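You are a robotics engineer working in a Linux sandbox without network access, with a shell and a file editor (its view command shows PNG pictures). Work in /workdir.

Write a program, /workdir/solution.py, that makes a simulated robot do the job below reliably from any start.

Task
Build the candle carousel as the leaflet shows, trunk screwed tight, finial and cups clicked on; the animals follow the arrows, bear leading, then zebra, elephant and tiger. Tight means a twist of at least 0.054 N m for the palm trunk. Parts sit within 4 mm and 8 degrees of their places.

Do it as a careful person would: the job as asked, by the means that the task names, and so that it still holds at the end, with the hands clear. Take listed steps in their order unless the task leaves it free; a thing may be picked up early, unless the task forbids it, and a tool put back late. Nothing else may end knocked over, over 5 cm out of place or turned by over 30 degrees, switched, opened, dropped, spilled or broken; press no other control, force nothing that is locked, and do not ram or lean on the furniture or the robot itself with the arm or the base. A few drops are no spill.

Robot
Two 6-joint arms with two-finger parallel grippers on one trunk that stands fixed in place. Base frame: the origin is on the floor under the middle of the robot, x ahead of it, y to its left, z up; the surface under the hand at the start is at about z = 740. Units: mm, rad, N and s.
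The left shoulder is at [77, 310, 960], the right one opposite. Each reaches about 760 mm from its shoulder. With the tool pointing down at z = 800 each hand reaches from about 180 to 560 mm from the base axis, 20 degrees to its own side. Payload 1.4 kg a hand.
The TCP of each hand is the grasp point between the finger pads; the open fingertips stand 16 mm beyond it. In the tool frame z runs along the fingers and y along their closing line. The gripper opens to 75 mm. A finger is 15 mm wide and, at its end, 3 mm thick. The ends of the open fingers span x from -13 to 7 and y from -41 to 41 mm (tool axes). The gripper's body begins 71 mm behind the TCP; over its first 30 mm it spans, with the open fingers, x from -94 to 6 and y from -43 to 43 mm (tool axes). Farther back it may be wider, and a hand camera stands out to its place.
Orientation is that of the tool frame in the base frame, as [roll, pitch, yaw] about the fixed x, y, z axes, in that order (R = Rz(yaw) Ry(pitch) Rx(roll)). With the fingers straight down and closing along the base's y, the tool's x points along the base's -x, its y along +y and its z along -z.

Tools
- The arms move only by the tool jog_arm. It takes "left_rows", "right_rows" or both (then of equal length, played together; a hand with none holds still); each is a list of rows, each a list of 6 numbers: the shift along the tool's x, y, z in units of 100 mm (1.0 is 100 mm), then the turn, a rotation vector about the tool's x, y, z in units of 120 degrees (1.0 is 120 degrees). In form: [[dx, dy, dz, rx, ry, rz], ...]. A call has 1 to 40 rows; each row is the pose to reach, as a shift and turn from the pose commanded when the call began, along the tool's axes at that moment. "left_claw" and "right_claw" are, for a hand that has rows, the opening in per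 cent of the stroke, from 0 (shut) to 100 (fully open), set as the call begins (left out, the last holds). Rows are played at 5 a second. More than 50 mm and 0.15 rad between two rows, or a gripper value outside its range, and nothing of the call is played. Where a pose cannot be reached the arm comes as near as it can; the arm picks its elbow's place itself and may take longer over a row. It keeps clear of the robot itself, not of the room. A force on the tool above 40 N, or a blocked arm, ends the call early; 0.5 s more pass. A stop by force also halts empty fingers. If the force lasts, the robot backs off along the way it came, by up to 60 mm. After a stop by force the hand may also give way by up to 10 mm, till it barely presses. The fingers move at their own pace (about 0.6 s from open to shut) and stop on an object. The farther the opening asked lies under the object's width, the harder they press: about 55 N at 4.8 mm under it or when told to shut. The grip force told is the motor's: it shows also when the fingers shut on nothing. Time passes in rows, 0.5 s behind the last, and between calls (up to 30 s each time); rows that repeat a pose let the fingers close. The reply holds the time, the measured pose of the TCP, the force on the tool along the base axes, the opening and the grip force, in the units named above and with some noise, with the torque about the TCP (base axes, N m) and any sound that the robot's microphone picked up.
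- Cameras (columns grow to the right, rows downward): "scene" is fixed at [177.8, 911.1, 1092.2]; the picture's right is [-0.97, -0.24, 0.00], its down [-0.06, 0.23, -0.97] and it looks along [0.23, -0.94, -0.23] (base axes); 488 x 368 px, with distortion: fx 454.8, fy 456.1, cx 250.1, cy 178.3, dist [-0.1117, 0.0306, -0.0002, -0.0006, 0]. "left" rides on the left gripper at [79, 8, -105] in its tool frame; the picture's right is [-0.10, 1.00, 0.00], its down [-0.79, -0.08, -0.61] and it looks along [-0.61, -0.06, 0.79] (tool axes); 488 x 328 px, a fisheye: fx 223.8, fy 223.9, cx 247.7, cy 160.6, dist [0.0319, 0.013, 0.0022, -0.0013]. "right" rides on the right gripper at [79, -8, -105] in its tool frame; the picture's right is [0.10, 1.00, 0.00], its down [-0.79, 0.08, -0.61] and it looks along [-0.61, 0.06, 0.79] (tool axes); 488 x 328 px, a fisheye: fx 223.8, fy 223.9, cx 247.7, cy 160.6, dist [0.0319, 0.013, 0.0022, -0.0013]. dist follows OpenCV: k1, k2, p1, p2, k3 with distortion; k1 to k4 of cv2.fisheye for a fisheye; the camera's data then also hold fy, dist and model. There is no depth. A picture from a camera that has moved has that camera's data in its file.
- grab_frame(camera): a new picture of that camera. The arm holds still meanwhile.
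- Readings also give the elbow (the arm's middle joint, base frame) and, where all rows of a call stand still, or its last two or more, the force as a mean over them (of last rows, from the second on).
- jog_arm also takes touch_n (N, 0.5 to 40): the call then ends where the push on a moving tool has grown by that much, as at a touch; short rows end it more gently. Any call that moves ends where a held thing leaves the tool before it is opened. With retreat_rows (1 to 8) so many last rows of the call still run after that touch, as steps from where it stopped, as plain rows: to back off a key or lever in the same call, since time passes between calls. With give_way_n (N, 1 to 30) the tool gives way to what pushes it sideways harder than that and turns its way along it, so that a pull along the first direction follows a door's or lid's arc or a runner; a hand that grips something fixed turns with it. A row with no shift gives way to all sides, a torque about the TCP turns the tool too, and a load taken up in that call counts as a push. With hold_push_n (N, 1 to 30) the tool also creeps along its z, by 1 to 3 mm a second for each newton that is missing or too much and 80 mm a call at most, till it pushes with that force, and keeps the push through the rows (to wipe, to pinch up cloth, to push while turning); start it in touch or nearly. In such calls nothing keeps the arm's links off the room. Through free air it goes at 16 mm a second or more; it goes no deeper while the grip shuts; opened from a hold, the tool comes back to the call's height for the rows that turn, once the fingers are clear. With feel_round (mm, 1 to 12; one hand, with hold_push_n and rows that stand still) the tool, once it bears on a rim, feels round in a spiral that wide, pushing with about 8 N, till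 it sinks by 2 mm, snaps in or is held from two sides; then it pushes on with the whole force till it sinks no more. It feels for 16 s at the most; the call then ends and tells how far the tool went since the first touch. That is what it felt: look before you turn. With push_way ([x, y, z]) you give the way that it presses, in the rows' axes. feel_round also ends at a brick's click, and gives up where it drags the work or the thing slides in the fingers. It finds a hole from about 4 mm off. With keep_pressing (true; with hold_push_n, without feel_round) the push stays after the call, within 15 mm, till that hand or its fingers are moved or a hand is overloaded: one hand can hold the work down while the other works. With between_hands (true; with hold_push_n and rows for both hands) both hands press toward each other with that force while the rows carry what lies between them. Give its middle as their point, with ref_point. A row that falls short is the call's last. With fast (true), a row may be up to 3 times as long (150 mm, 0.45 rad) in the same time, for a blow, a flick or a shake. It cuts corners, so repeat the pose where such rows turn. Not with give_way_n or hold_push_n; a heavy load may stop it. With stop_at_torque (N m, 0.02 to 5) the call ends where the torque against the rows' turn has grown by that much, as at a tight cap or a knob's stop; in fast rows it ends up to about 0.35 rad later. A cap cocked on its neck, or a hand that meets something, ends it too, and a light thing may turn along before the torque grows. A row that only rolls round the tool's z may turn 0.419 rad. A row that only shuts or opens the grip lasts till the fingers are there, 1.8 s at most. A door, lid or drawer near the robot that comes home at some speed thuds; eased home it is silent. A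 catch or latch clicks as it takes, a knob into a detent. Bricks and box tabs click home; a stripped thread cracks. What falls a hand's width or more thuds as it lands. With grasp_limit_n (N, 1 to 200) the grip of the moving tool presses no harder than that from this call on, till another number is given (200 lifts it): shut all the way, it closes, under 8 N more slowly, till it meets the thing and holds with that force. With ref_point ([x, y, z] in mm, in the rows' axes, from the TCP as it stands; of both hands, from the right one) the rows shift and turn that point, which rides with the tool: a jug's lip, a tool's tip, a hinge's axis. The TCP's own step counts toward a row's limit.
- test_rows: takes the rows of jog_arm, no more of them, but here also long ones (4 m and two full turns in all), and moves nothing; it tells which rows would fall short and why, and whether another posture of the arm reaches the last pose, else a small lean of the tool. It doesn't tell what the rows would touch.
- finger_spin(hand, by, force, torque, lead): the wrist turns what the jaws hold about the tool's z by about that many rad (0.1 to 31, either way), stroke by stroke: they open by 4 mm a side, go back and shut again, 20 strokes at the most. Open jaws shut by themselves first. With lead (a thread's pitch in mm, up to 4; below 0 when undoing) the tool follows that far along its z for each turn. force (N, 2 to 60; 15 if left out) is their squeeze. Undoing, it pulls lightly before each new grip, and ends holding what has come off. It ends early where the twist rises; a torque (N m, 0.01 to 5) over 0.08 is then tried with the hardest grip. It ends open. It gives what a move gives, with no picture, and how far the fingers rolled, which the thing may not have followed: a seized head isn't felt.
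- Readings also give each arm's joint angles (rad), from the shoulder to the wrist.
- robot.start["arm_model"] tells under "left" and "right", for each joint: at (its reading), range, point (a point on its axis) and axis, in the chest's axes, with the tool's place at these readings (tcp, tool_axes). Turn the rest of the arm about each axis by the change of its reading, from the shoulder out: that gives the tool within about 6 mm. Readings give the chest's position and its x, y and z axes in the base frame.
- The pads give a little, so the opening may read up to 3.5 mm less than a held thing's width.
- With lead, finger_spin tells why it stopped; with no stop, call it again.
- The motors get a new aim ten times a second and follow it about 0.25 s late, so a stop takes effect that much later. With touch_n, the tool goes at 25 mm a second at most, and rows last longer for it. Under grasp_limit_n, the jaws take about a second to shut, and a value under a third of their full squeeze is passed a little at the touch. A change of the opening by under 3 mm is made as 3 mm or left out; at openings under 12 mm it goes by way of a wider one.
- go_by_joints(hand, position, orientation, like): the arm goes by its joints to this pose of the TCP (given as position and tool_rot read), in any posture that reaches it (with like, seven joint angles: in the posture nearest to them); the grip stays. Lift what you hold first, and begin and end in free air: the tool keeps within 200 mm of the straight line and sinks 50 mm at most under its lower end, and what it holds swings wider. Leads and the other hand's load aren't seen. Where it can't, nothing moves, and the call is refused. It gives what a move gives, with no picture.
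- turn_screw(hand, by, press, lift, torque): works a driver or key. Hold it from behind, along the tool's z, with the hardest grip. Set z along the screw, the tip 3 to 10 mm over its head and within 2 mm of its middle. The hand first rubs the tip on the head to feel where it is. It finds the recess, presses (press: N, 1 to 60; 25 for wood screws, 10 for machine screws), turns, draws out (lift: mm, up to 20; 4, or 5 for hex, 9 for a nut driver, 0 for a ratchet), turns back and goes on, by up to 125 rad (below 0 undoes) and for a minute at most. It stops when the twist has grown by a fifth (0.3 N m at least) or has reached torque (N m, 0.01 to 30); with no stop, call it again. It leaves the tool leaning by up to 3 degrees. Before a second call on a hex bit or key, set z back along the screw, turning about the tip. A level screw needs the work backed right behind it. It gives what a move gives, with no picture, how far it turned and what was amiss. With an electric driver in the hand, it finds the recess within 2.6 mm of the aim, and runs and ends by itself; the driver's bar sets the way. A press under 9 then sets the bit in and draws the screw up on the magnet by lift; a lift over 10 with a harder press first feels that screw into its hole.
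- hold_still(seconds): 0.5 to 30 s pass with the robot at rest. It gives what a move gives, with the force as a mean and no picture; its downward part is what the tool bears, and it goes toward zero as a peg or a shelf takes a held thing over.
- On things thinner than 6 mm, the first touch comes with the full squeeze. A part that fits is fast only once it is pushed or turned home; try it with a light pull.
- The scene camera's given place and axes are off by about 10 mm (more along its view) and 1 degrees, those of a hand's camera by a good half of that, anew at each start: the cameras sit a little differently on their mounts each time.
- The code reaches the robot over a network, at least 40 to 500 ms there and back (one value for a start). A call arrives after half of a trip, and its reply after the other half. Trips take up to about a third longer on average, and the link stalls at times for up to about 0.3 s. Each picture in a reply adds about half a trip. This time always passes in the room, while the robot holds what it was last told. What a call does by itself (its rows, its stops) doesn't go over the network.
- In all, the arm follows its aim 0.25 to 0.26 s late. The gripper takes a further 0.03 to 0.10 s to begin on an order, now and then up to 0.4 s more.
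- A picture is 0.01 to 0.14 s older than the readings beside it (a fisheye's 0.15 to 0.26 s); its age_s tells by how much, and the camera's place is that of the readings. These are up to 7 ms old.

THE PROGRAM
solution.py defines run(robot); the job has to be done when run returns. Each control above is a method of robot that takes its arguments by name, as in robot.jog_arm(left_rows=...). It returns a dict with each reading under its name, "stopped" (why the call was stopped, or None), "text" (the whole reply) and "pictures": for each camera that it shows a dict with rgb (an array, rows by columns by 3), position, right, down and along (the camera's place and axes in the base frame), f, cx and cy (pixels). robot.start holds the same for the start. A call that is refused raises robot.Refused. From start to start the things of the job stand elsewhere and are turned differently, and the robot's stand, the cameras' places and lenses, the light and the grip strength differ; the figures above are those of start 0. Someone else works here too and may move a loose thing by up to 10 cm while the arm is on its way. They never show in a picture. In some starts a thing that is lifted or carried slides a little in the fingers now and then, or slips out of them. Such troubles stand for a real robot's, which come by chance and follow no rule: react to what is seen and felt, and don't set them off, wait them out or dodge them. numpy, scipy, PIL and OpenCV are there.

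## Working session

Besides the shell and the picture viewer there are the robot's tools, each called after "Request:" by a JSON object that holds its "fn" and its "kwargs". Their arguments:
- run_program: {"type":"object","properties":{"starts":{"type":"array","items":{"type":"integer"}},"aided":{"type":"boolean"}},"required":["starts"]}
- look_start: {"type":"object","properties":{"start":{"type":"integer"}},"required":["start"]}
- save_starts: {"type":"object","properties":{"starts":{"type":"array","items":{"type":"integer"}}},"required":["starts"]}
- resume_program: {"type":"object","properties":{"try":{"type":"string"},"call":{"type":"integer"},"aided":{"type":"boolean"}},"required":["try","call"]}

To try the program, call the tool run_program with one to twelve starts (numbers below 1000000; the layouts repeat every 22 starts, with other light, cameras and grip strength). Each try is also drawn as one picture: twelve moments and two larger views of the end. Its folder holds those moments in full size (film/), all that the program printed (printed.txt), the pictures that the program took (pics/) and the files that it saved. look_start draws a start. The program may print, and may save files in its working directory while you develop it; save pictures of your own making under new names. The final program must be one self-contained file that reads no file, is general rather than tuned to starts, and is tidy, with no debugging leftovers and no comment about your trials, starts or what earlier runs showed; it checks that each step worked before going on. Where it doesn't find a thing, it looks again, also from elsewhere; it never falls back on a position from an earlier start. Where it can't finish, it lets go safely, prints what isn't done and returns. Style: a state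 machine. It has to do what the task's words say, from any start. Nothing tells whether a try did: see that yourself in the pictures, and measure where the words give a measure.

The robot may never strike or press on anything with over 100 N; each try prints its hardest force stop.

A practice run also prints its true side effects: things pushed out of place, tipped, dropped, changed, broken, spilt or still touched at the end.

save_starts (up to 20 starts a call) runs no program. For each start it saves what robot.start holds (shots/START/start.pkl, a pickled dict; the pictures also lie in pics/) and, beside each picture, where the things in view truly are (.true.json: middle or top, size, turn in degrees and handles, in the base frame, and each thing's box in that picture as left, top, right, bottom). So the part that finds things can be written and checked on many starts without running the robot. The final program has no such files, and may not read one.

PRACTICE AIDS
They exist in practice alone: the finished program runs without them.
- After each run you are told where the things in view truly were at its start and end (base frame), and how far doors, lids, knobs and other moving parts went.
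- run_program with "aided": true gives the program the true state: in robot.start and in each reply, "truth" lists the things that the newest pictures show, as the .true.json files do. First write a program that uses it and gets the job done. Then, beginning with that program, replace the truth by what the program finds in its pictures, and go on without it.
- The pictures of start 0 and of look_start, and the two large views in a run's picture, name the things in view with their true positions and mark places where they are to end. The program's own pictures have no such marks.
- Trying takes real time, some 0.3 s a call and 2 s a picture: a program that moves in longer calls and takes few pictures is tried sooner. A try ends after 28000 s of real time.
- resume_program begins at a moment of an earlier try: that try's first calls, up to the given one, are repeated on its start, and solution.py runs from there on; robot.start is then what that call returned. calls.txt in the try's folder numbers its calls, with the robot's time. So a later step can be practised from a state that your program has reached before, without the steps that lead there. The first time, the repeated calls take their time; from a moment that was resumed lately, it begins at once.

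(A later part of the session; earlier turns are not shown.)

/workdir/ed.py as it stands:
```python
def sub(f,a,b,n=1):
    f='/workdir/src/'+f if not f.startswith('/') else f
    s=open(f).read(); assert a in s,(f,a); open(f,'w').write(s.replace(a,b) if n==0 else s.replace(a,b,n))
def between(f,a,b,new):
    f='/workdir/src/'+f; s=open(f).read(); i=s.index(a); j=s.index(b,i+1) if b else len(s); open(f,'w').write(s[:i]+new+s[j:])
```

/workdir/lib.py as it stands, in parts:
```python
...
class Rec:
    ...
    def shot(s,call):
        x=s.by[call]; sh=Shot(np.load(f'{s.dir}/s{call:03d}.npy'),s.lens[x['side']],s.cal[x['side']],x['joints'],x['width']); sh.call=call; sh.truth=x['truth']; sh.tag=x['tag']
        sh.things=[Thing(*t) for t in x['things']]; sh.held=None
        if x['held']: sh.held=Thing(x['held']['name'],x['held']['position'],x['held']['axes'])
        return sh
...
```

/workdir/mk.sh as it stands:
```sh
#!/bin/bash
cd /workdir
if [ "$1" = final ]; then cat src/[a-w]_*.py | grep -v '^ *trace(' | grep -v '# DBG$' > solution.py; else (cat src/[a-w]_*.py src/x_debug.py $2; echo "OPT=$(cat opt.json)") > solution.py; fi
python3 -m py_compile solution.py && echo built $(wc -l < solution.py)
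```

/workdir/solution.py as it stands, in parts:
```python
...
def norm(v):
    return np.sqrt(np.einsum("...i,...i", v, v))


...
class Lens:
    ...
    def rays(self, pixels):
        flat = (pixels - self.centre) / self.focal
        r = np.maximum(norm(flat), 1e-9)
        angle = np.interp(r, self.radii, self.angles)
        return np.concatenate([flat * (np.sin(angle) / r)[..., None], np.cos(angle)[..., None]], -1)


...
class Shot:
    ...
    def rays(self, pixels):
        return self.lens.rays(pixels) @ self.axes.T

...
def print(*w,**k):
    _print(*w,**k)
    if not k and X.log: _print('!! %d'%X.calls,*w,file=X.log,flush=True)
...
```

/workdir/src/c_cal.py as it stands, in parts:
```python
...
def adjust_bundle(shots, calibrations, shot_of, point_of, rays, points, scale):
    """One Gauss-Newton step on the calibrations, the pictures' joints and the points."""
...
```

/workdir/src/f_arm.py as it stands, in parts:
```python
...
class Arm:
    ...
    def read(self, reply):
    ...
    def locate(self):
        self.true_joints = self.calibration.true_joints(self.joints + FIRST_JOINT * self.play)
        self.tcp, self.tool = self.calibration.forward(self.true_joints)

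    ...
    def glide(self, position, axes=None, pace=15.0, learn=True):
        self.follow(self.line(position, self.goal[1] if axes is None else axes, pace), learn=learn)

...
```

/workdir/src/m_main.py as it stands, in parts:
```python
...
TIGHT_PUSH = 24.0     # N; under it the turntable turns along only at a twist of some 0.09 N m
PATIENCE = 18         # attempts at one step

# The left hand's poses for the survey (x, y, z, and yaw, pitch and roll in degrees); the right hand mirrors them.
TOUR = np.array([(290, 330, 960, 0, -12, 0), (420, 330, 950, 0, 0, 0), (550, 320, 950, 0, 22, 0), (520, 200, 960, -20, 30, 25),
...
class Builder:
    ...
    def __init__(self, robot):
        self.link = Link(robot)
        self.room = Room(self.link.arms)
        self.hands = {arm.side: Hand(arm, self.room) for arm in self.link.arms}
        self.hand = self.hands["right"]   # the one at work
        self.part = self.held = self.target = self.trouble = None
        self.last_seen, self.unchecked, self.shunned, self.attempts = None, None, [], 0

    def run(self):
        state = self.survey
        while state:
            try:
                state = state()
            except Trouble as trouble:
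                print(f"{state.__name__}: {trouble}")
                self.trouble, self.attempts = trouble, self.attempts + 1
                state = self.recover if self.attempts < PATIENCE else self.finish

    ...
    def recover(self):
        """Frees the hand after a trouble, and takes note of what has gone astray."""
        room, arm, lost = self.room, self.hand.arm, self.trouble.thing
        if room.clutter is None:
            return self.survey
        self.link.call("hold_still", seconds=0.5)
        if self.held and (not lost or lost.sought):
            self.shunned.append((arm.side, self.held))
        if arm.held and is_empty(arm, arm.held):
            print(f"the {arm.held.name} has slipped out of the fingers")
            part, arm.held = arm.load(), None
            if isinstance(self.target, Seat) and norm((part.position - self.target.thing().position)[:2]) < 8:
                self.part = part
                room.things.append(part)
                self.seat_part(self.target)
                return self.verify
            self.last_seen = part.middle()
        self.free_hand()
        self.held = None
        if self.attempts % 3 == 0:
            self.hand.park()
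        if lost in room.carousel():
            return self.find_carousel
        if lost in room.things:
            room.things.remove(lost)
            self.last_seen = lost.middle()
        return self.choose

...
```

```bash
cd /workdir; cat src/a_kin.py src/b_cam.py src/c_cal.py src/e_paint.py
```

```text
"""Builds the candle carousel.

The hands' cameras survey the table, which also calibrates the arms.  A state machine then takes the
leaflet's steps in turn: it plans a hold, picks the part, sets it on its seat, fastens it and checks it.
"""
from collections import Counter
from contextlib import suppress
from copy import copy
from functools import cache, partial

import cv2
import numpy as np
from scipy import linalg, ndimage, optimize, sparse, spatial
from scipy.spatial.transform import Rotation

cv2.setNumThreads(1)

# ---------------------------------------------------------------- geometry

UP = np.array([0.0, 0.0, 1.0])
DOWN = np.diag([-1.0, 1.0, -1.0])
TABLE = 740.0


def rotation(axis, angle):
    """Rotations about a base axis, one for each angle."""
    i, j = (axis + 1) % 3, (axis + 2) % 3
    m = np.zeros(np.shape(angle) + (3, 3))
    m[..., axis, axis], m[..., i, i], m[..., j, j] = 1, np.cos(angle), np.cos(angle)
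    m[..., j, i], m[..., i, j] = np.sin(angle), -np.sin(angle)
    return m


rot_x, rot_y, rot_z = (partial(rotation, axis) for axis in range(3))


def turn(vector):
    return Rotation.from_rotvec(vector).as_matrix()


def turn_between(a, b):
    """The rotation vector, in base axes, that takes orientation a to b."""
    return Rotation.from_matrix(b @ a.mT).as_rotvec()


def wrap(angle, period=2 * np.pi):
    return (angle + period / 2) % period - period / 2


def norm(v):
    return np.sqrt(np.einsum("...i,...i", v, v))


def unit(v):
    return v / np.maximum(norm(v), 1e-9)[..., None]


def heading(angle):
    return rot_z(angle)[..., 0]


def bearing(v):
    return np.arctan2(v[..., 1], v[..., 0])


def skew(v):
    o = np.zeros(len(v))
    return np.stack([o, -v[:, 2], v[:, 1], v[:, 2], o, -v[:, 0], -v[:, 1], v[:, 0], o], 1).reshape(-1, 3, 3)


def tool_axes(yaw, pitch, roll=0.0):
    """Fingers down, swung forward by pitch and facing yaw (rad)."""
    return rot_z(yaw) @ rot_y(-pitch) @ rot_x(roll) @ DOWN


# -------------------------------------------------------------- kinematics

SIDES = ("right", "left")
SHOULDER = {"right": np.array([60.0, -300.0, 960.0]), "left": np.array([60.0, 300.0, 960.0])}
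UPPER_ARM, FOREARM, FOREARM_BEND, WRIST_LINK = 264.0, np.hypot(245, 60), np.arctan2(245, 60), 74.0
WRIST_TO_TCP = np.array([44.0, 0.0, 166.3])
JOINT_LOW = np.array([-2.5, -1.535, -1.535, -3.106, -1.535, -2.059])
JOINT_HIGH = np.array([2.5, 2.059, 1.483, -0.035, 1.535, 2.059])


def chain(side, q):
    """Joint origins, joint axes, TCP and tool axes for six joint angles, or for rows of them."""
    q = np.moveaxis(q, -1, 0)
    swing = rot_z(q[0])
    link = swing @ rot_y(q[1] + q[2] + q[3])
    shoulder = SHOULDER[side] + 20 * swing[..., 0]
    elbow = shoulder + UPPER_ARM * (swing @ rot_y(q[1]))[..., 2]
    hinge = elbow + FOREARM * (swing @ rot_y(q[1] + q[2] + FOREARM_BEND))[..., 2]
    wrist = hinge - WRIST_LINK * link[..., 2]
    axes = link @ rot_x(q[4]) @ rot_z(q[5]) @ DOWN
    return (np.stack([shoulder - 20 * swing[..., 0], shoulder, elbow, hinge, wrist, wrist], -2),
            np.stack([swing[..., 2], *[swing[..., 1]] * 3, link[..., 0], -axes[..., 2]], -2),
            wrist + axes @ WRIST_TO_TCP, axes)


def forward(side, q):
    return chain(side, q)[2:]


def jacobian(side, q, point=None):
    """Shift of a point that rides with the tool, and its turn, for each joint."""
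    origins, joint_axes, tcp, _ = chain(side, q)
    levers = (tcp if point is None else point)[..., None, :] - origins
    return np.concatenate([np.cross(joint_axes, levers), joint_axes], -1).mT


def inverse(side, position, axes):
    """Joint angles for poses, with the reach (mm) left over."""
    wrist = position - axes @ WRIST_TO_TCP - SHOULDER[side]
    q0 = np.arctan2(wrist[..., 1], wrist[..., 0])
    c, s = np.cos(q0)[..., None], np.sin(q0)[..., None]
    m = axes @ DOWN
    ahead, across = c * m[..., 0, :] + s * m[..., 1, :], c * m[..., 1, :] - s * m[..., 0, :]
    lean = np.arctan2(ahead[..., 2], m[..., 2, 2])
    x = np.hypot(wrist[..., 0], wrist[..., 1]) - 20 + WRIST_LINK * np.sin(lean)
    z = wrist[..., 2] + WRIST_LINK * np.cos(lean)
    span = np.hypot(x, z)
    bend = np.arccos(np.clip((span ** 2 - UPPER_ARM ** 2 - FOREARM ** 2) / (2 * UPPER_ARM * FOREARM), -1, 1))
    q1 = np.arctan2(x, z) - np.arctan2(FOREARM * np.sin(bend), UPPER_ARM + FOREARM * np.cos(bend))
    q2 = bend - FOREARM_BEND
    q = np.stack([q0, q1, q2, lean - q1 - q2, np.arcsin(np.clip(-across[..., 2], -1, 1)),
                  np.arctan2(across[..., 0], across[..., 1])], -1)
    return q, UPPER_ARM + FOREARM - span


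def travel_left(q):
    """How far (rad) the joint that is nearest to a stop still has to go."""
    return np.minimum(q - JOINT_LOW, JOINT_HIGH - q).min(-1)


def holding_torques(side, q):
    """Rough torques (N m) with which the joints bear the arm's weight."""
    origins, joint_axes, _, axes = chain(side, q)
    masses = ((1.5, origins[..., 1:3, :].mean(-2), 2), (1.0, origins[..., 2:4, :].mean(-2), 3),
              (0.8, origins[..., 4, :], 4), (0.7, origins[..., 4, :] + 70 * axes[..., 2], 6))
    return sum(9.81e-3 * mass * np.cross(joint_axes, centre[..., None, :] - origins)[..., 2] * (np.arange(6) < joints)
               for mass, centre, joints in masses)

# ----------------------------------------------------------------- cameras

MOUNT = {"right": (np.array([79.25, -7.8, -104.8]), turn([-0.5336, -0.4841, 1.4153])),
         "left": (np.array([79.25, 7.8, -104.8]), turn([-0.4966, -0.5476, 1.6016]))}
SAG = np.array([0.0, 0.65, 0.3, 6.0, 20.0, 0.0]) * 1e-3   # rad per N m of holding torque
PLAY = 2.0e-3                                            # backlash of the first joint, rad


class Lens:
    """The fisheye model of a hand camera."""

    def __init__(self, picture):
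        self.focal = np.array([picture["f"], picture["fy"]])
        self.centre = np.array([picture["cx"], picture["cy"]])
        self.terms = np.r_[np.asarray(picture["dist"])[::-1], 1.0]
        self.size = np.array(picture["rgb"].shape[1::-1])
        self.angles = np.linspace(0, 1.5, 1500)
        self.radii = self.angles * np.polyval(self.terms, self.angles ** 2)

    def pixels(self, points):
        r = np.maximum(np.hypot(points[..., 0], points[..., 1]), 1e-9)
        angle = np.minimum(np.arctan2(r, points[..., 2]), 1.5)
        scale = angle * np.polyval(self.terms, angle * angle) / r
        return self.centre + self.focal * points[..., :2] * scale[..., None]

    def rays(self, pixels):
        flat = (pixels - self.centre) / self.focal
        r = np.maximum(norm(flat), 1e-9)
        angle = np.interp(r, self.radii, self.angles)
        return np.concatenate([flat * (np.sin(angle) / r)[..., None], np.cos(angle)[..., None]], -1)


class Calibration:
    """How one arm's joints, camera and shoulder truly sit, against what is read.

    Its values: six joint offsets, the camera's shift and twist on its mount, the TCP's
    error in the middle of the arm's range, and the tilt of the whole arm about that point.
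    """

    SPREAD = np.r_[0.012, 0.008, 0.008, 0.045, 0.04, 0.025, 3.5, 3.5, 9.0, [0.008] * 3, [3.0] * 3, 0.005, 0.007]
    USUAL = np.r_[np.zeros(16), -0.006]

    def __init__(self, side):
        self.side, self.values, self.table_hue = side, self.USUAL.copy(), None
        self.middle = SHOULDER[side] + [260, 0, 0]
        self.lever = jacobian(side, inverse(side, self.middle, DOWN)[0])[:3]

    def stand(self):
        return self.values[12:15] - self.lever @ self.values[:6]

    def tilt(self):
        return turn(np.r_[self.values[15:], 0.0])

    def true_joints(self, q):
        return q + self.values[:6] - SAG * holding_torques(self.side, q)

    def motor_joints(self, q):
        return q - self.values[:6] + SAG * holding_torques(self.side, q)

    def forward(self, true_joints):
        position, axes = forward(self.side, true_joints)
        return self.middle + (position + self.stand() - self.middle) @ self.tilt().T, self.tilt() @ axes

    def inverse(self, position, axes):
        return inverse(self.side, (position - self.middle) @ self.tilt() + self.middle - self.stand(), self.tilt().T @ axes)

    def mount(self):
        place, axes = MOUNT[self.side]
        return place + axes @ self.values[6:9], turn(self.values[9:12]) @ axes


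class Shot:
    """A hand camera's picture and where the hand was when it was taken."""

    def __init__(self, rgb, lens, calibration, joints, width):
        self.rgb, self.lens, self.calibration, self.joints, self.width = rgb, lens, calibration, joints, width
        self.side = calibration.side
        self.slack, self.paints, self.doubt = np.zeros(6), None, np.zeros((3, 3))
        self.locate()
        self.covered = hand_mask(self, self, 3)

    def locate(self):
        self.true_joints = self.calibration.true_joints(self.joints) + self.slack
        self.tcp, self.tool = self.calibration.forward(self.true_joints)
        place, axes = self.calibration.mount()
        self.place, self.axes = self.tcp + self.tool @ place, self.tool @ axes

    def pixels(self, points):
        return self.lens.pixels((points - self.place) @ self.axes)

    def rays(self, pixels):
        return self.lens.rays(pixels) @ self.axes.T

    def on_level(self, pixels, z):
        rays = self.rays(pixels)
        return self.place + rays * ((z - self.place[2]) / np.minimum(rays[..., 2], -1e-3))[..., None]


def tool_of_picture(side, picture):
    """The hand's pose that goes with a picture's camera, if that sits at its usual place."""
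    place, axes = MOUNT[side]
    tool = Rotation.from_matrix(np.array([picture["right"], picture["down"], picture["along"]]).T @ axes.T).as_matrix()
    return np.asarray(picture["position"]) - tool @ place, tool


# A finger in slices: z along the tool, its back's x, its thickness.  Its front lies at x = FINGER_FRONT.
FINGER = np.array([[15.0, -4, 2.5], [5, -13, 3.8], [-15, -30, 7], [-28, -43, 12.5], [-42, -61, 18], [-55, -88, 23], [-72, -94, 23]])
FINGER_FRONT = 7.0


def disc(radius):
    return cv2.getStructuringElement(cv2.MORPH_ELLIPSE, (2 * radius + 1,) * 2)


def hand_mask(shot, hand, margin, fingers=(-1, 1)):
    """The pixels of a picture that a hand, with these of its fingers, or the rim of the lens covers."""
    blocks = [[(x, y, z) for x in np.linspace(-94, 7, 4) for y in np.linspace(-45, 45, 7) for z in (-67, -100, -140)]]
    for side in fingers:
        for pair in zip(FINGER, FINGER[1:]):
            blocks.append([(x, side * (hand.width / 2 + y), z) for z, back, thick in pair
                           for x, y in ((FINGER_FRONT, 0), (FINGER_FRONT, thick), (back, 0), (back, 3))])
    mask = np.zeros(shot.rgb.shape[:2], np.uint8)
    for block in blocks:
        outline = cv2.convexHull(shot.pixels(hand.tcp + block @ hand.tool.T).astype(np.float32))
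        cv2.fillConvexPoly(mask, np.round(outline * 16).astype(np.int32), 1, shift=4)
    rows, columns = np.ogrid[:mask.shape[0], :mask.shape[1]]
    mask |= np.hypot(columns - shot.lens.centre[0], rows - shot.lens.centre[1]) > 1.1 * shot.lens.focal[0]
    return cv2.dilate(mask, disc(margin)) > 0


def finger_sheets(hand):
    """The outlines of a hand's fingers in the room."""
    outline = np.r_[FINGER[:, 1::-1], [[FINGER_FRONT, FINGER[k, 0]] for k in (-1, 0)]]
    return hand.tcp + np.array([np.insert(outline, 1, side * (hand.width / 2 + 2), axis=1) for side in (-1, 1)]) @ hand.tool.T

# -------------------------------------------------------- self-calibration

JOINT_SLACK = np.array([0.8, 0.5, 0.5, 0.5, 0.6, 0.5]) * 1e-3


def features(shot):
    """Rays and descriptors of the corners that a picture shows beside the hand."""
    sift = cv2.SIFT_create(contrastThreshold=0.015, enable_precise_upscale=True)
    points, codes = sift.detectAndCompute(cv2.cvtColor(shot.rgb, cv2.COLOR_RGB2GRAY),
                                          (~hand_mask(shot, shot, 6)).astype(np.uint8))
    small = [i for i, point in enumerate(points) if point.size < 10]
    if len(small) < 2:
        return np.tile(UP, (2, 1)), np.zeros((2, 128), np.float32)
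    codes = codes[small]
    return shot.lens.rays(np.array([points[i].pt for i in small])), np.sqrt(codes / codes.sum(1, keepdims=True))


def match_features(codes):
    """Pairs of feature numbers that look alike, counted through all pictures."""
    first = np.cumsum([0] + [len(c) for c in codes])
    pairs = []
    for i in range(len(codes)):
        for j in range(i):
            alike = codes[i] @ codes[j].T
            rows, best = np.arange(len(alike)), alike.argmax(1)
            mutual = alike.argmax(0)[best] == rows
            score = alike[rows, best]
            alike[rows, best] = 0
            good = mutual & (1 - score < 0.55 * (1 - alike.max(1)))
            pairs.append(np.stack([first[i] + rows[good], first[j] + best[good]], 1))
    return np.vstack(pairs)


def link_tracks(shots, shot_of, rays, pairs, tolerance):
    """Joins the pairs whose rays meet into points seen thrice or more."""
    origins = np.array([s.place for s in shots])[shot_of]
    ways = np.einsum("nij,nj->ni", np.array([s.axes for s in shots])[shot_of], rays)
    a, b = pairs.T
    normal, base = np.cross(ways[a], ways[b]), origins[b] - origins[a]
    square = np.maximum((normal ** 2).sum(1), 1e-9)
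    along_a = (np.cross(base, ways[b]) * normal).sum(1) / square
    along_b = (np.cross(base, ways[a]) * normal).sum(1) / square
    end_a, end_b = origins[a] + ways[a] * along_a[:, None], origins[b] + ways[b] * along_b[:, None]
    meet = ((np.minimum(along_a, along_b) > 60) & (np.maximum(along_a, along_b) < 1000)
            & (norm(end_a - end_b) < tolerance * (along_a + along_b) / 2) & (end_a[:, 2] > TABLE - 20 - 800 * tolerance))
    graph = sparse.coo_matrix((np.ones(meet.sum()), (a[meet], b[meet])), shape=(len(rays),) * 2)
    label = sparse.csgraph.connected_components(graph, directed=False)[1]
    key = label * len(shots) + shot_of
    keep = np.bincount(key)[key] == 1
    keep &= np.bincount(label[keep], minlength=label.max() + 1)[label] >= 3
    point_of = np.unique(label[keep], return_inverse=True)[1]
    across = np.eye(3) - ways[keep, :, None] * ways[keep, None]
    matrices = sum_by(point_of, across) + 1e-6 * np.eye(3)
    targets = sum_by(point_of, np.einsum("nij,nj->ni", across, origins[keep]))
    return keep, point_of, np.linalg.solve(matrices, targets[..., None])[..., 0]


def sum_by(index, values, count=None):
    total = np.zeros((count or index.max() + 1,) + values.shape[1:])
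    np.add.at(total, index, values)
    return total


def adjust_bundle(shots, calibrations, shot_of, point_of, rays, points, scale):
    """One Gauss-Newton step on the calibrations, the pictures' joints and the points."""
    count, focal = len(shots), shots[0].lens.focal[0]
    to_point = points[point_of] - np.array([s.place for s in shots])[shot_of]
    way = unit(to_point)
    seen = np.einsum("nij,nj->ni", np.array([s.axes for s in shots])[shot_of], rays)
    error = (way - seen) * focal
    weight = (1 / (1 + (norm(error) / scale) ** 2) / max(0.7 * scale, 0.5))[:, None, None]
    by_point = weight * (np.eye(3) - way[:, :, None] * way[:, None]) * (focal / norm(to_point))[:, None, None]
    by_camera = np.concatenate([-by_point, weight * skew(seen) * focal], 2)
    weighted = error[..., None] * weight
    point_inverse = np.linalg.inv(sum_by(point_of, by_point.mT @ by_point) + 1e-6 * np.eye(3))
    point_slope = sum_by(point_of, by_point.mT @ weighted)[..., 0]
    coupling = np.zeros((count, 6, len(points), 3))
    coupling[shot_of, :, point_of, :] = by_camera.mT @ by_point
    eased = np.einsum("apj,pjk->apk", coupling.reshape(6 * count, -1, 3), point_inverse).reshape(6 * count, -1)
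    coupling = coupling.reshape(6 * count, -1)
    normal = linalg.block_diag(*sum_by(shot_of, by_camera.mT @ by_camera, count)) - eased @ coupling.T
    slope = sum_by(shot_of, by_camera.mT @ weighted, count).ravel() - eased @ point_slope.ravel()

    size = len(Calibration.USUAL)
    link = np.zeros((6 * count, 2 * size + 6 * count))
    for i, shot in enumerate(shots):
        calibration = shot.calibration
        tcp, tool = forward(shot.side, shot.true_joints)
        by_joint = jacobian(shot.side, shot.true_joints, tcp + tool @ calibration.mount()[0])
        by_tilt = np.vstack([np.cross(np.eye(2, 3), shot.place - calibration.middle).T, np.eye(3, 2)])
        by_value = np.hstack([by_joint, linalg.block_diag(shot.axes, shot.tool), np.eye(6, 3), by_tilt])
        by_value[:3, :6] -= calibration.lever
        first = size * SIDES.index(shot.side)
        link[6 * i:6 * i + 6, first:first + size] = by_value
        link[6 * i:6 * i + 6, 2 * size + 6 * i:2 * size + 6 * i + 6] = by_joint
    state = np.concatenate([c.values for c in calibrations] + [s.slack for s in shots])
    usual = np.r_[np.tile(Calibration.USUAL, 2), np.zeros(6 * count)]
    prior = np.r_[np.tile(Calibration.SPREAD, 2), np.tile(JOINT_SLACK, count)] ** -2
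    step = -np.linalg.solve(link.T @ normal @ link + np.diag(prior), link.T @ slope + prior * (state - usual))
    state += step
    for calibration, values in zip(calibrations, state[:2 * size].reshape(2, size)):
        calibration.values = values
    for shot, slack in zip(shots, state[2 * size:].reshape(count, 6)):
        shot.slack = slack
        shot.locate()
    pull = point_slope + (coupling.T @ (link @ step)).reshape(-1, 3)
    return points - np.einsum("pjk,pk->pj", point_inverse, pull), norm(error)


def calibrate(shots, calibrations):
    """Fits both arms' calibrations to the pictures; gives each picture's count of agreeing corners."""
    rays, codes = zip(*(features(s) for s in shots))
    shot_of = np.repeat(np.arange(len(shots)), [len(r) for r in rays])
    rays, pairs = np.vstack(rays), match_features(codes)
    for tolerance, scales in ((0.12, (30, 20, 12, 8, 5, 3, 2)), (0.012, (2, 1.5, 1, 1, 1))):
        keep, point_of, points = link_tracks(shots, shot_of, rays, pairs, tolerance)
        for scale in scales:
            points, error = adjust_bundle(shots, calibrations, shot_of[keep], point_of, rays[keep], points, scale)
    return np.bincount(shot_of[keep][error < 1], minlength=len(shots))


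def level(shots, calibrations, feet):
    """Tilts and lifts both arms' frames so that points known to lie on the table do; gives that plane."""
    design = np.c_[np.ones(len(feet)), feet[:, :2] - [450, -100]]
    weights = np.ones(len(feet))
    for _ in range(6):
        weighted = design.T * weights / 0.5 ** 2
        plane = np.linalg.solve(weighted @ design + np.diag(np.array([6.0, 0.01, 0.01]) ** -2), weighted @ (feet[:, 2] - TABLE))
        weights = 1 / (1 + (feet[:, 2] - TABLE - design @ plane) ** 2)
    tilt, pivot = np.array([-plane[2], plane[1], 0.0]), np.array([450, -100, TABLE + plane[0]])
    for calibration in calibrations:
        calibration.values[12:15] += np.cross(tilt, calibration.middle - pivot) - plane[0] * UP
        calibration.values[15:] += tilt[:2]
    for shot in shots:
        shot.locate()
    return plane

# ------------------------------------------------------------------ colours

HUES = np.array([[1 / 3, 1 / 3, 1 / 3], [0.98, -1.26, 0.23], [0, 1, -1]], np.float32)   # lightness, redness, yellowness

# Ranges of these three, counted from the table's own.
PAINTS = {"table": ((-1.2, 0.5), (-0.06, 0.07), (-0.09, 0.09)),
          "white": ((0.0, 1.5), (-0.07, 0.04), (-0.1, -0.02)),
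          "grey": ((-1.2, 0.45), (-0.09, 0.02), (-0.25, -0.09)),
          "pine": ((-0.5, 0.6), (0.03, 0.12), (0.12, 0.3)),
          "brass": ((-1.7, 1.0), (-0.15, 0.17), (0.33, 1.8)),
          "brown": ((-1.7, 0.0), (0.14, 0.35), (-0.02, 0.44)),
          "orange": ((-1.4, 0.5), (0.33, 0.53), (0.36, 1.5)),
          "red": ((-1.5, 0.3), (0.5, 1.5), (-0.1, 0.5)),
          "green": ((-1.7, 0.2), (-1.2, -0.3), (0.15, 1.0))}
PAINT_NUMBER = {paint: k + 1 for k, paint in enumerate(PAINTS)}


def hues(rgb):
    return np.log(rgb.astype(np.float32) + 8) @ HUES.T


def table_hue(shots):
    """The colour of the table in one camera's pictures: the commonest that is nearly grey."""
    points = np.stack(np.meshgrid(np.arange(300, 640, 8.0), np.arange(-440, 220, 8.0), TABLE), -1).reshape(-1, 3)
    seen = np.vstack([hues(sample(s.rgb, s.pixels(points)))[in_view(s, points) & (unit(s.place - points)[:, 2] > 0.45)]
                      for s in shots])
    hue = np.array([0, -0.2, 0.11])
    for width in (0.2, 0.12, 0.07, 0.05):
        hue = np.median(seen[norm((seen - hue)[:, 1:]) < width], 0)
    return hue


def paint_numbers(shot):
    """For each pixel the number of its paint, or 0."""
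    if shot.paints is None:
        colours = hues(cv2.GaussianBlur(shot.rgb.astype(np.float32), (0, 0), 0.8)) - shot.calibration.table_hue.astype(np.float32)
        shot.paints = np.zeros(shot.rgb.shape[:2], np.uint8)
        for paint, ranges in PAINTS.items():
            shot.paints[cv2.inRange(colours, *np.transpose(ranges)) > 0] = PAINT_NUMBER[paint]
        shot.paints[shot.paints == PAINT_NUMBER["table"]] = 0
        smooth = ndimage.gaussian_gradient_magnitude(colours[..., 0], 1.0) < 0.022
        patches, count = ndimage.label(ndimage.binary_opening(smooth & (cv2.inRange(colours, *np.transpose(PAINTS["table"])) > 0),
                                                              iterations=2))
        plain = np.bincount(patches.ravel(), norm(colours[..., 1:]).ravel() < 0.035)
        is_table = (plain > 400) & (plain > 0.25 * np.bincount(patches.ravel())) & (np.arange(count + 1) > 0)
        grown = ndimage.binary_dilation(is_table[patches], iterations=4, mask=norm(colours[..., 1:]) < 0.04)
        shot.paints[grown] = PAINT_NUMBER["table"]
    return shot.paints


def votes(shots, points, numbers=paint_numbers):
    """For each paint the share of the pictures that show it at some points; near and steep views count more."""
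    flat = points.reshape(-1, 3).astype(np.float32)
    tally = np.zeros((len(PAINTS) + 1, len(flat)), np.float32)
    for shot in shots:
        sight = flat - shot.place.astype(np.float32)
        weights = (200 * sight[:, 2] / norm(sight) ** 2) ** 2
        rows = np.flatnonzero((weights > 0.03) & (sight[:, 2] < -30))
        pixels = np.round(shot.lens.pixels(sight[rows] @ shot.axes.astype(np.float32))).astype(int)
        inside = ((pixels >= 0) & (pixels < shot.lens.size)).all(1)
        rows, (u, v) = rows[inside], pixels[inside].T
        tally[numbers(shot)[v, u], rows] += weights[rows] * ~shot.covered[v, u]
    return dict(zip(PAINTS, (tally[1:] / (tally.sum(0) + 0.05)).reshape(-1, *points.shape[:-1])))
```

```bash
cd /workdir; cat src/f_arm.py
```

```text
# -------------------------------------------------------------------- arms

STIFFNESS = np.array([82, 100, 60, 9, 9, 6.5])           # of the joints' motors, N m per rad
FRICTION = np.array([5, 9, 12, 13, 7, 6]) * 1e-3         # how far a moving joint usually trails its aim, rad
STEP = np.array([0.8, 0.9, 1.0, 1.2, 1.5, 3.0]) * 1e-3   # smaller joint moves are not worth trying
FIRST_JOINT = np.eye(6)[0]
EASY_REACH = 14.0   # with less reach to spare an arm does not stand still enough for pictures, mm


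class Trouble(Exception):
    """A step did not go as it should; some thing may have to be looked for anew."""

    def __init__(self, message, thing=None):
        super().__init__(message)
        self.thing = thing


class OutOfReach(Trouble):
    """A hand has no way to a pose."""


class FellShort(OutOfReach):
    """The robot has ended a move short of its goal, to keep clear of itself."""


class Link:
    """The robot's controls; keeps the arms' readings and counts the clicks that were heard."""

    def __init__(self, robot):
        self.robot, self.clicks = robot, 0
        self.arms = [Arm(self, side) for side in SIDES]
        for arm in self.arms:
            arm.read(robot.start)

    def call(self, control, **arguments):
        try:
            reply = getattr(self.robot, control)(**arguments)
        except self.robot.Refused as refusal:
            raise Trouble(f"{control} was refused: {refusal}") from refusal
        if "t" in reply:
            self.clicks += "snap" in (reply.get("heard") or "")
            for arm in self.arms:
                arm.read(reply)
        return reply


class Arm:
    """Moves one hand to true poses, making up for its calibration, softness and friction."""

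    caution = 0.0  # DBG

    def __init__(self, link, side):
        self.link, self.side, self.calibration = link, side, Calibration(side)
        self.joints, self.goal, self.play, self.camera_ahead = None, None, 0.0, 0.0
        self.lag = np.array([-FRICTION, FRICTION]) / 2
        self.way = np.zeros(6, int)
        self.held = None     # the part in the fingers, placed in the tool's axes
        self.caution = 0.0   # how much farther than usual it keeps from the rest of the robot, mm

    def read(self, reply):
        q, way = reply[self.side + "_joint angles"], 1 if self.side == "right" else -1
        joints = np.array([way * q[0], q[1], q[3] - np.pi / 2, q[4] - np.pi / 2, -way * (q[5] - np.pi / 2), -way * q[6]])
        if self.joints is None:
            self.joints, self.aim = joints, joints
        self.play = np.clip(self.play - (joints[0] - self.joints[0]), -PLAY, PLAY)
        self.joints, self.width = joints, reply[self.side + "_width"]
        self.force = np.array(reply[self.side + "_contact_force"])  # DBG
        self.locate()

    def locate(self):
        self.true_joints = self.calibration.true_joints(self.joints + FIRST_JOINT * self.play)
        self.tcp, self.tool = self.calibration.forward(self.true_joints)

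    def load(self):
        """The held part at its place in the room."""
        return self.held.moved(self.tcp + self.tool @ self.held.position, self.tool @ self.held.axes)

    def solve(self, positions, axes):
        """True joint angles for poses, and whether the arm gets there."""
        joints, reach = self.calibration.inverse(np.asarray(positions, float), axes)
        return joints, (reach > 1.5) & (travel_left(joints - self.calibration.values[:6]) > 0.04)

    def spare_reach(self, positions, axes):
        return self.calibration.inverse(positions, axes)[1]

    def within_reach(self, positions, axes, spare=4.0):
        """Places of the TCP, drawn toward the shoulder as far as they must be to leave some reach to spare."""
        lack = np.maximum(spare - self.spare_reach(positions, axes), 0)
        return positions + 1.2 * lack[..., None] * unit((SHOULDER[self.side] - positions) * [1, 1, 0])

    def line(self, position, axes, pace):
        """True joint angles along a straight line to a pose, in steps of pace mm."""
        twist = turn_between(self.tool, axes)
        count = int(max(1, np.ceil(norm(position - self.tcp) / pace), np.ceil(norm(twist) / 0.1)))
        shares = np.arange(1, count + 1)[:, None] / count
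        path, reached = self.solve(self.tcp + (position - self.tcp) * shares, turn(twist * shares) @ self.tool)
        if not reached[-1]:
            raise OutOfReach(f"the {self.side} hand cannot reach {np.round(position)}")
        return path

    def drive(self, aims, opening=None):
        """Plays motor aims, in rows that the robot takes."""
        claw = {} if opening is None else {self.side + "_claw": float(np.clip(opening / 0.75, 0, 100))}
        aims = in_steps(self.side, np.vstack([self.aim, aims]), 45, 0.14)
        for first in range(0, len(aims), 40):
            origin, axes = forward(self.side, self.aim)
            places, tools = forward(self.side, aims[first:first + 40])
            rows = np.c_[(places - origin) @ axes / 100, turn_between(np.eye(3), axes.T @ tools) / np.radians(120)]
            reply = self.link.call("jog_arm", **{self.side + "_rows": rows.tolist()}, **claw)
            self.aim = aims[first:first + 40][-1]
            if reply["stopped"] or "out of reach" in reply["text"]:
                self.aim, self.goal = self.joints, (self.tcp, self.tool)
                if reply["stopped"]:
                    raise Trouble(reply["stopped"])
                self.caution = min(self.caution + 6, 18)
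                raise FellShort(f"the {self.side} hand fell short")

    def give(self, true_joints, push):
        """How far the motors' aims must lead for the tool to push down with so many newtons."""
        return -push * jacobian(self.side, true_joints)[..., 2, :] / 1000 * (1 / STIFFNESS + SAG)

    def skid(self, position, axes, point):
        """How hard a point of the hand pushes sideways, for each newton downward, where it is held up on a way straight down."""
        shifts = jacobian(self.side, self.solve(position, axes)[0], point)[:3]
        force = np.linalg.solve(shifts * (1 / STIFFNESS + SAG) @ shifts.T, -UP)
        return force * [1, 1, 0] / -force[2]

    def follow(self, path, push=0.0, learn=True):
        """Goes through true joint angles, each joint led by its friction, and pushing down with so many newtons."""
        self.goal = self.calibration.forward(path[-1])
        at, aim, aims, moved = self.joints + FIRST_JOINT * self.play, self.aim, [], np.zeros(6, bool)
        for wanted in self.calibration.motor_joints(path):
            moving = np.abs(wanted - at) > STEP
            self.way = np.where(moving, wanted > at, self.way)
            lead = self.lag[self.way, range(6)] + FIRST_JOINT * (2 * self.way - 1) * PLAY
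            at, aim, moved = np.where(moving, wanted, at), np.where(moving, wanted + lead, aim), moved | moving
            aims.append(aim)
        if push:
            aims = list(np.array(aims) + self.give(path, push)) + aims[-1:]
        self.drive(aims + aims[-1:])
        if learn and not push and self.spare_reach(*self.goal) > 25:
            seen = np.clip(self.aim - self.joints, -3 * FRICTION, 3 * FRICTION)
            self.lag[self.way, range(6)] += 0.4 * moved * (seen - self.lag[self.way, range(6)])

    def glide(self, position, axes=None, pace=15.0, learn=True):
        self.follow(self.line(position, self.goal[1] if axes is None else axes, pace), learn=learn)

    def settle(self, tolerance, tries=3):
        goal = self.goal
        tolerance *= 1 + 4 * np.exp(-self.spare_reach(*goal) / 4)
        for _ in range(tries):
            if norm((goal[0] - self.tcp) * [1, 1, 0.5]) > tolerance:
                self.glide(*goal)
        return self.tcp - goal[0]

    def relax(self):
        """Takes back whatever the motors lead by beyond their friction."""
        easy = np.clip(self.aim, self.joints - 0.7 * FRICTION, self.joints + 0.7 * FRICTION)
        self.drive(np.linspace(self.aim, easy, 4)[[1, 2, 3, 3]])

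    def nudge(self, push):
        """Pushes straight down from where the tool is, and stays where that gets it."""
        lower = self.solve(self.tcp - 3 * UP, self.goal[1])[0]
        aim = self.joints + lower - self.true_joints + self.give(lower, push)
        self.drive(np.linspace(self.aim, aim, 3)[[1, 2, 2, 2, 2]])
        self.relax()
        self.goal = self.tcp, self.goal[1]

    def grip(self, opening):
        self.drive([self.aim], opening)

    def anchor(self):
        """Commands the pose that the hand has, in free air, by the robot's own means, so that the motors' aim is known."""
        aim = self.joints
        position, axes = forward(self.side, aim)
        self.link.call("go_by_joints", hand=self.side, position=position.tolist(),
                       orientation=Rotation.from_matrix(axes).as_euler("xyz").tolist())
        self.aim, self.goal = aim, (self.tcp, self.tool)

    def swing(self, position, axes):
        """Goes straight by its joints to a pose, high over everything."""
        self.follow(in_steps(self.side, [self.true_joints, self.solve(position, axes)[0]], 44, 0.13), learn=False)

    def measure_mount(self, reply):
        """Notes how far the place that is told for the camera lies ahead of the usual one."""
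        picture = reply["pictures"][self.side]
        self.camera_ahead = (tool_of_picture(self.side, picture)[0] - reply[self.side + "_position"]) @ picture["along"]

    def look(self):
        """A picture, taken anew if the arm was not yet at rest; its camera's place is steadier than the readings."""
        for _ in range(4):
            picture = self.link.call("grab_frame", camera=self.side)["pictures"][self.side]
            position, axes = tool_of_picture(self.side, picture)
            position -= self.camera_ahead * np.asarray(picture["along"])
            if norm(position - forward(self.side, self.joints)[0]) < 2.5:
                break
            trace("moving", position - forward(self.side, self.joints)[0])
            self.link.call("hold_still", seconds=0.5)
        joints = inverse(self.side, position, axes)[0] + FIRST_JOINT * self.play
        return Shot(picture["rgb"], Lens(picture), self.calibration, joints, self.width)


def in_steps(side, corners, shift, swing):
    """Joint angles on the way from the first of some corners through the others, in bounded steps of tool and joints."""
    steps = []
    for start, end in zip(corners, corners[1:]):
        count = int(np.abs(end - start)[:3].max() / swing * 1.3) + 1
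        while True:
            between = np.linspace(start, end, count + 1)
            places, tools = forward(side, between)
            excess = max(norm(np.diff(places, axis=0)).max() / shift, norm(turn_between(tools[:-1], tools[1:])).max() / swing)
            if excess <= 1:
                break
            count = int(np.ceil(count * excess))
        steps.append(between[1:])
    return np.vstack(steps)
```

```bash
cd /workdir; cp -r src src_old10; python3 - <<'E'
from ed import *
sub('f_arm.py','''    caution = 0.0  # DBG

''','')
sub('c_cal.py','''    return points - np.einsum("pjk,pk->pj", point_inverse, pull), norm(error)''','''    return points - np.einsum("pjk,pk->pj", point_inverse, pull)''')
sub('c_cal.py','''    """Fits both arms' calibrations to the pictures; gives each picture's count of agreeing corners."""''','''    """Fits both arms' calibrations to the corners that the pictures share."""''')
sub('c_cal.py','''            points, error = adjust_bundle(shots, calibrations, shot_of[keep], point_of, rays[keep], points, scale)
    return np.bincount(shot_of[keep][error < 1], minlength=len(shots))
''','''            points = adjust_bundle(shots, calibrations, shot_of[keep], point_of, rays[keep], points, scale)
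''')
sub('c_cal.py','''so that points known to lie on the table do; gives that plane."""''','''so that points known to lie on the table do."""''')
sub('c_cal.py','''        shot.locate()
    return plane
''','''        shot.locate()
''')
sub('f_arm.py','''                self.glide(*goal)
        return self.tcp - goal[0]
''','''                self.glide(*goal)
''')
E
grep -n "settle(" src/*.py; ./mk.sh final; python3 - <<'E'
import ast,re,collections
src=open('/workdir/solution.py').read(); T=ast.parse(src)
words=collections.Counter(re.findall(r'[A-Za-z_]\w*',re.sub(r'""".*?"""|#.*?\n','\n',src,flags=re.S)))
defs=set()
for n in ast.walk(T):
    if isinstance(n,(ast.FunctionDef,ast.ClassDef)): defs.add(n.name)
    if isinstance(n,ast.Name) and isinstance(n.ctx,ast.Store): defs.add(n.id)
    if isinstance(n,ast.Attribute) and isinstance(n.ctx,ast.Store): defs.add(n.attr)
    if isinstance(n,ast.alias): defs.add(n.asname or n.name)
print('once:',[d for d in defs if words[d]<2])
for f in ast.walk(T):
    if isinstance(f,ast.FunctionDef):
        st={n.id for n in ast.walk(f) if isinstance(n,ast.Name) and isinstance(n.ctx,ast.Store)}|{a.arg for a in f.args.args}
        ld={n.id for n in ast.walk(f) if isinstance(n,ast.Name) and isinstance(n.ctx,ast.Load)}
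        u=st-ld-{'_','self','cls'}
        if u: print(f.name,u)
st={n.attr for n in ast.walk(T) if isinstance(n,ast.Attribute) and isinstance(n.ctx,ast.Store)}
ld={n.attr for n in ast.walk(T) if isinstance(n,ast.Attribute) and isinstance(n.ctx,ast.Load)}
print('attrs never read',st-ld)
import builtins
allst=defs|{a.arg for f in ast.walk(T) if isinstance(f,(ast.FunctionDef,ast.Lambda)) for a in f.args.args+f.args.kwonlyargs+[x for x in (f.args.vararg,f.args.kwarg) if x]}|{h.name for h in ast.walk(T) if isinstance(h,ast.ExceptHandler)}|set(dir(builtins))
print('undefined',{n.id for n in ast.walk(T) if isinstance(n,ast.Name)}-allst)
print(max(map(len,src.split('\n'))), sum(len(l)>130 for l in src.split('\n')))
E
grep -n "force\b\|\.fat\|sightings\b" solution.py | head
```

```text
src/f_arm.py:147:    def settle(self, tolerance, tries=3):
src/k_hand.py:186:        arm.settle(0.8)
src/k_hand.py:280:        arm.settle(0.6)
src/m_main.py:199:            arm.settle(1.0, 1)
built 2769
once: ['on_level']
attrs never read set()
undefined set()
145 17
1076:        sightings = []
1095:                    if rank < 2 and all(seen.match < CLEAR_MATCH for seen in here + sightings if seen.name == name):
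1098:                sightings += here
1099:        return assign(names, [seen for seen in sightings if seen.match > 0.4])
1102:def assign(names, sightings):
1105:    for seen in sorted(sightings, key=lambda seen: -seen.merit):
1289:        force = np.linalg.solve(shifts * (1 / STIFFNESS + SAG) @ shifts.T, -UP)
1290:        return force * [1, 1, 0] / -force[2]
```

```bash
cd /workdir; python3 - <<'E'
from ed import *
sub('b_cam.py','''
    def on_level(self, pixels, z):
        rays = self.rays(pixels)
        return self.place + rays * ((z - self.place[2]) / np.minimum(rays[..., 2], -1e-3))[..., None]
''','')
sub('m_main.py','''            except Trouble as trouble:
                print(f"{state.__name__}: {trouble}")
                self.trouble, self.attempts = trouble, self.attempts + 1
''','''            except SETBACKS as trouble:
                print(f"{state.__name__}: {trouble}")
                self.astray, self.attempts = getattr(trouble, "thing", None), self.attempts + 1
''')
sub('m_main.py','''self.target = self.trouble = None''','''self.target = self.astray = None''')
sub('m_main.py','''self.hand.arm, self.trouble.thing''','''self.hand.arm, self.astray''')
sub('m_main.py','''            except Trouble as trouble:
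                print(f"finish''','''            except SETBACKS as trouble:
                print(f"finish''')
sub('m_main.py','''PATIENCE = 18         # attempts at one step
''','''PATIENCE = 18         # attempts at one step
SETBACKS = Trouble, ValueError, IndexError   # the last two come where pictures or plans leave nothing to choose from
''')
E
./mk.sh final; grep -n "Shot.*rays\|shot.rays\|self.rays\|\.rays(" solution.py; awk 'length>130 {print FILENAME": "FNR": "$0}' src/[a-w]_*.py | grep -v "trace("
```

```text
built 2766
235:        return self.lens.rays(pixels) @ self.axes.T
289:    return shot.lens.rays(np.array([points[i].pt for i in small])), np.sqrt(codes / codes.sum(1, keepdims=True))
src/b_cam.py: 104: FINGER = np.array([[15.0, -4, 2.5], [5, -13, 3.8], [-15, -30, 7], [-28, -43, 12.5], [-42, -61, 18], [-55, -88, 23], [-72, -94, 23]])
src/d_parts.py: 194:     "cup": Shape(Solid([(3.2, 0), (8.2, 0), (8.2, 11), (14, 12.5), (14, 13.7), (8.7, 12.8), (8.7, 30), (6.9, 30), (6.9, 14), (0, 14),
src/e_fit.py: 60:         self.wobble = linalg.block_diag(shot.doubt + (0.2 + 0.002 * norm(sight)) ** 2 * np.eye(3) + 0.012 ** 2 * np.outer(sight, sight),
src/e_see.py: 51:     fits = [fit(pose, shots, doubt(spread, 0.0 if is_round(pose.name, pose.axes) else 0.25, 0.8, 0.04 * (pose.axes[2, 2] < 0.9)), others)
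src/e_see.py: 55:     return tumbled if tumbled.match > max(seen.match + 0.08, CLEAR_MATCH) and overlap(tumbled, shots) > 0.8 * overlap(seen, shots) else seen
src/e_see.py: 140:                 outline = cv2.convexHull(((thing.point(thing.shape.skin) - self.corner) / self.CELL)[:, 1::-1].round().astype(np.int32))
src/g_room.py: 31:                        + [row_of_balls([-87, -57, -55], [-87, 57, -55], 6, 0), row_of_balls([-104, -34, -80], [-104, 34, -80], 4, 0),
src/g_room.py: 281:             wish, reached = self.arm.solve(place + size * (rng.normal(size=3) + 0.6 * UP), turn(rng.normal(size=3) * size / 350) @ tool)
src/h_plan.py: 63:         angles = [bearing(other.seat.position) + (ANIMALS.index(other.name) - ANIMALS.index(name)) * np.pi / 2 for other in placed]
src/h_plan.py: 108:         spans = np.array([np.ptp(pinched(position + fine_skin(name) @ axes.T)) for position, axes in zip(holds.positions, holds.axes)])
src/h_plan.py: 142:                                  cost + (pad[2] / 8) ** 2 + abs(pad[1]) + 8 * askew[row] ** 2 + 0.3 * max(np.ptp(between) - width, 0)))
src/j_stock.py: 54:             guesses += [(thing.moved(axes=thing.axes @ rot_z(way * 2 / FOLDS[thing.name])), doubt(2.5, 0.1, 0.6)) for way in (-1, 1)]
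src/j_stock.py: 84:         marks = [(base, Thing("base", base.position, base.axes, as_built(room, base)[0]), 3.0, GOOD_MATCH), (thing, seen, 1.5, CLEAR_MATCH)]
src/m_main.py: 12:                  (400, 230, 950, -80, 5, 0), (300, 130, 950, -30, -5, 0), (430, 110, 960, -25, 8, -20), (550, 100, 960, -20, 42, 0),
src/m_main.py: 242:         seen = sight(room, base, shots) or next(iter(Chart(shots, base.position[:2] - 230, base.position[:2] + 230).find(["base"], loose)), None)
src/m_main.py: 249:                 guesses = [(turntable.moved(axes=rot_z(angle) @ turntable.axes), doubt(1, 0.1, 0.6)) for angle in (0, -0.3, 0.3, -0.6, 0.6)]
src/m_main.py: 289:                      + norm(rest.position - arm.tcp) / 100 + 5 * (rest.axes[2, 2] < 0.9) + 30 * (rest in askew) for rest in rests + askew]
```

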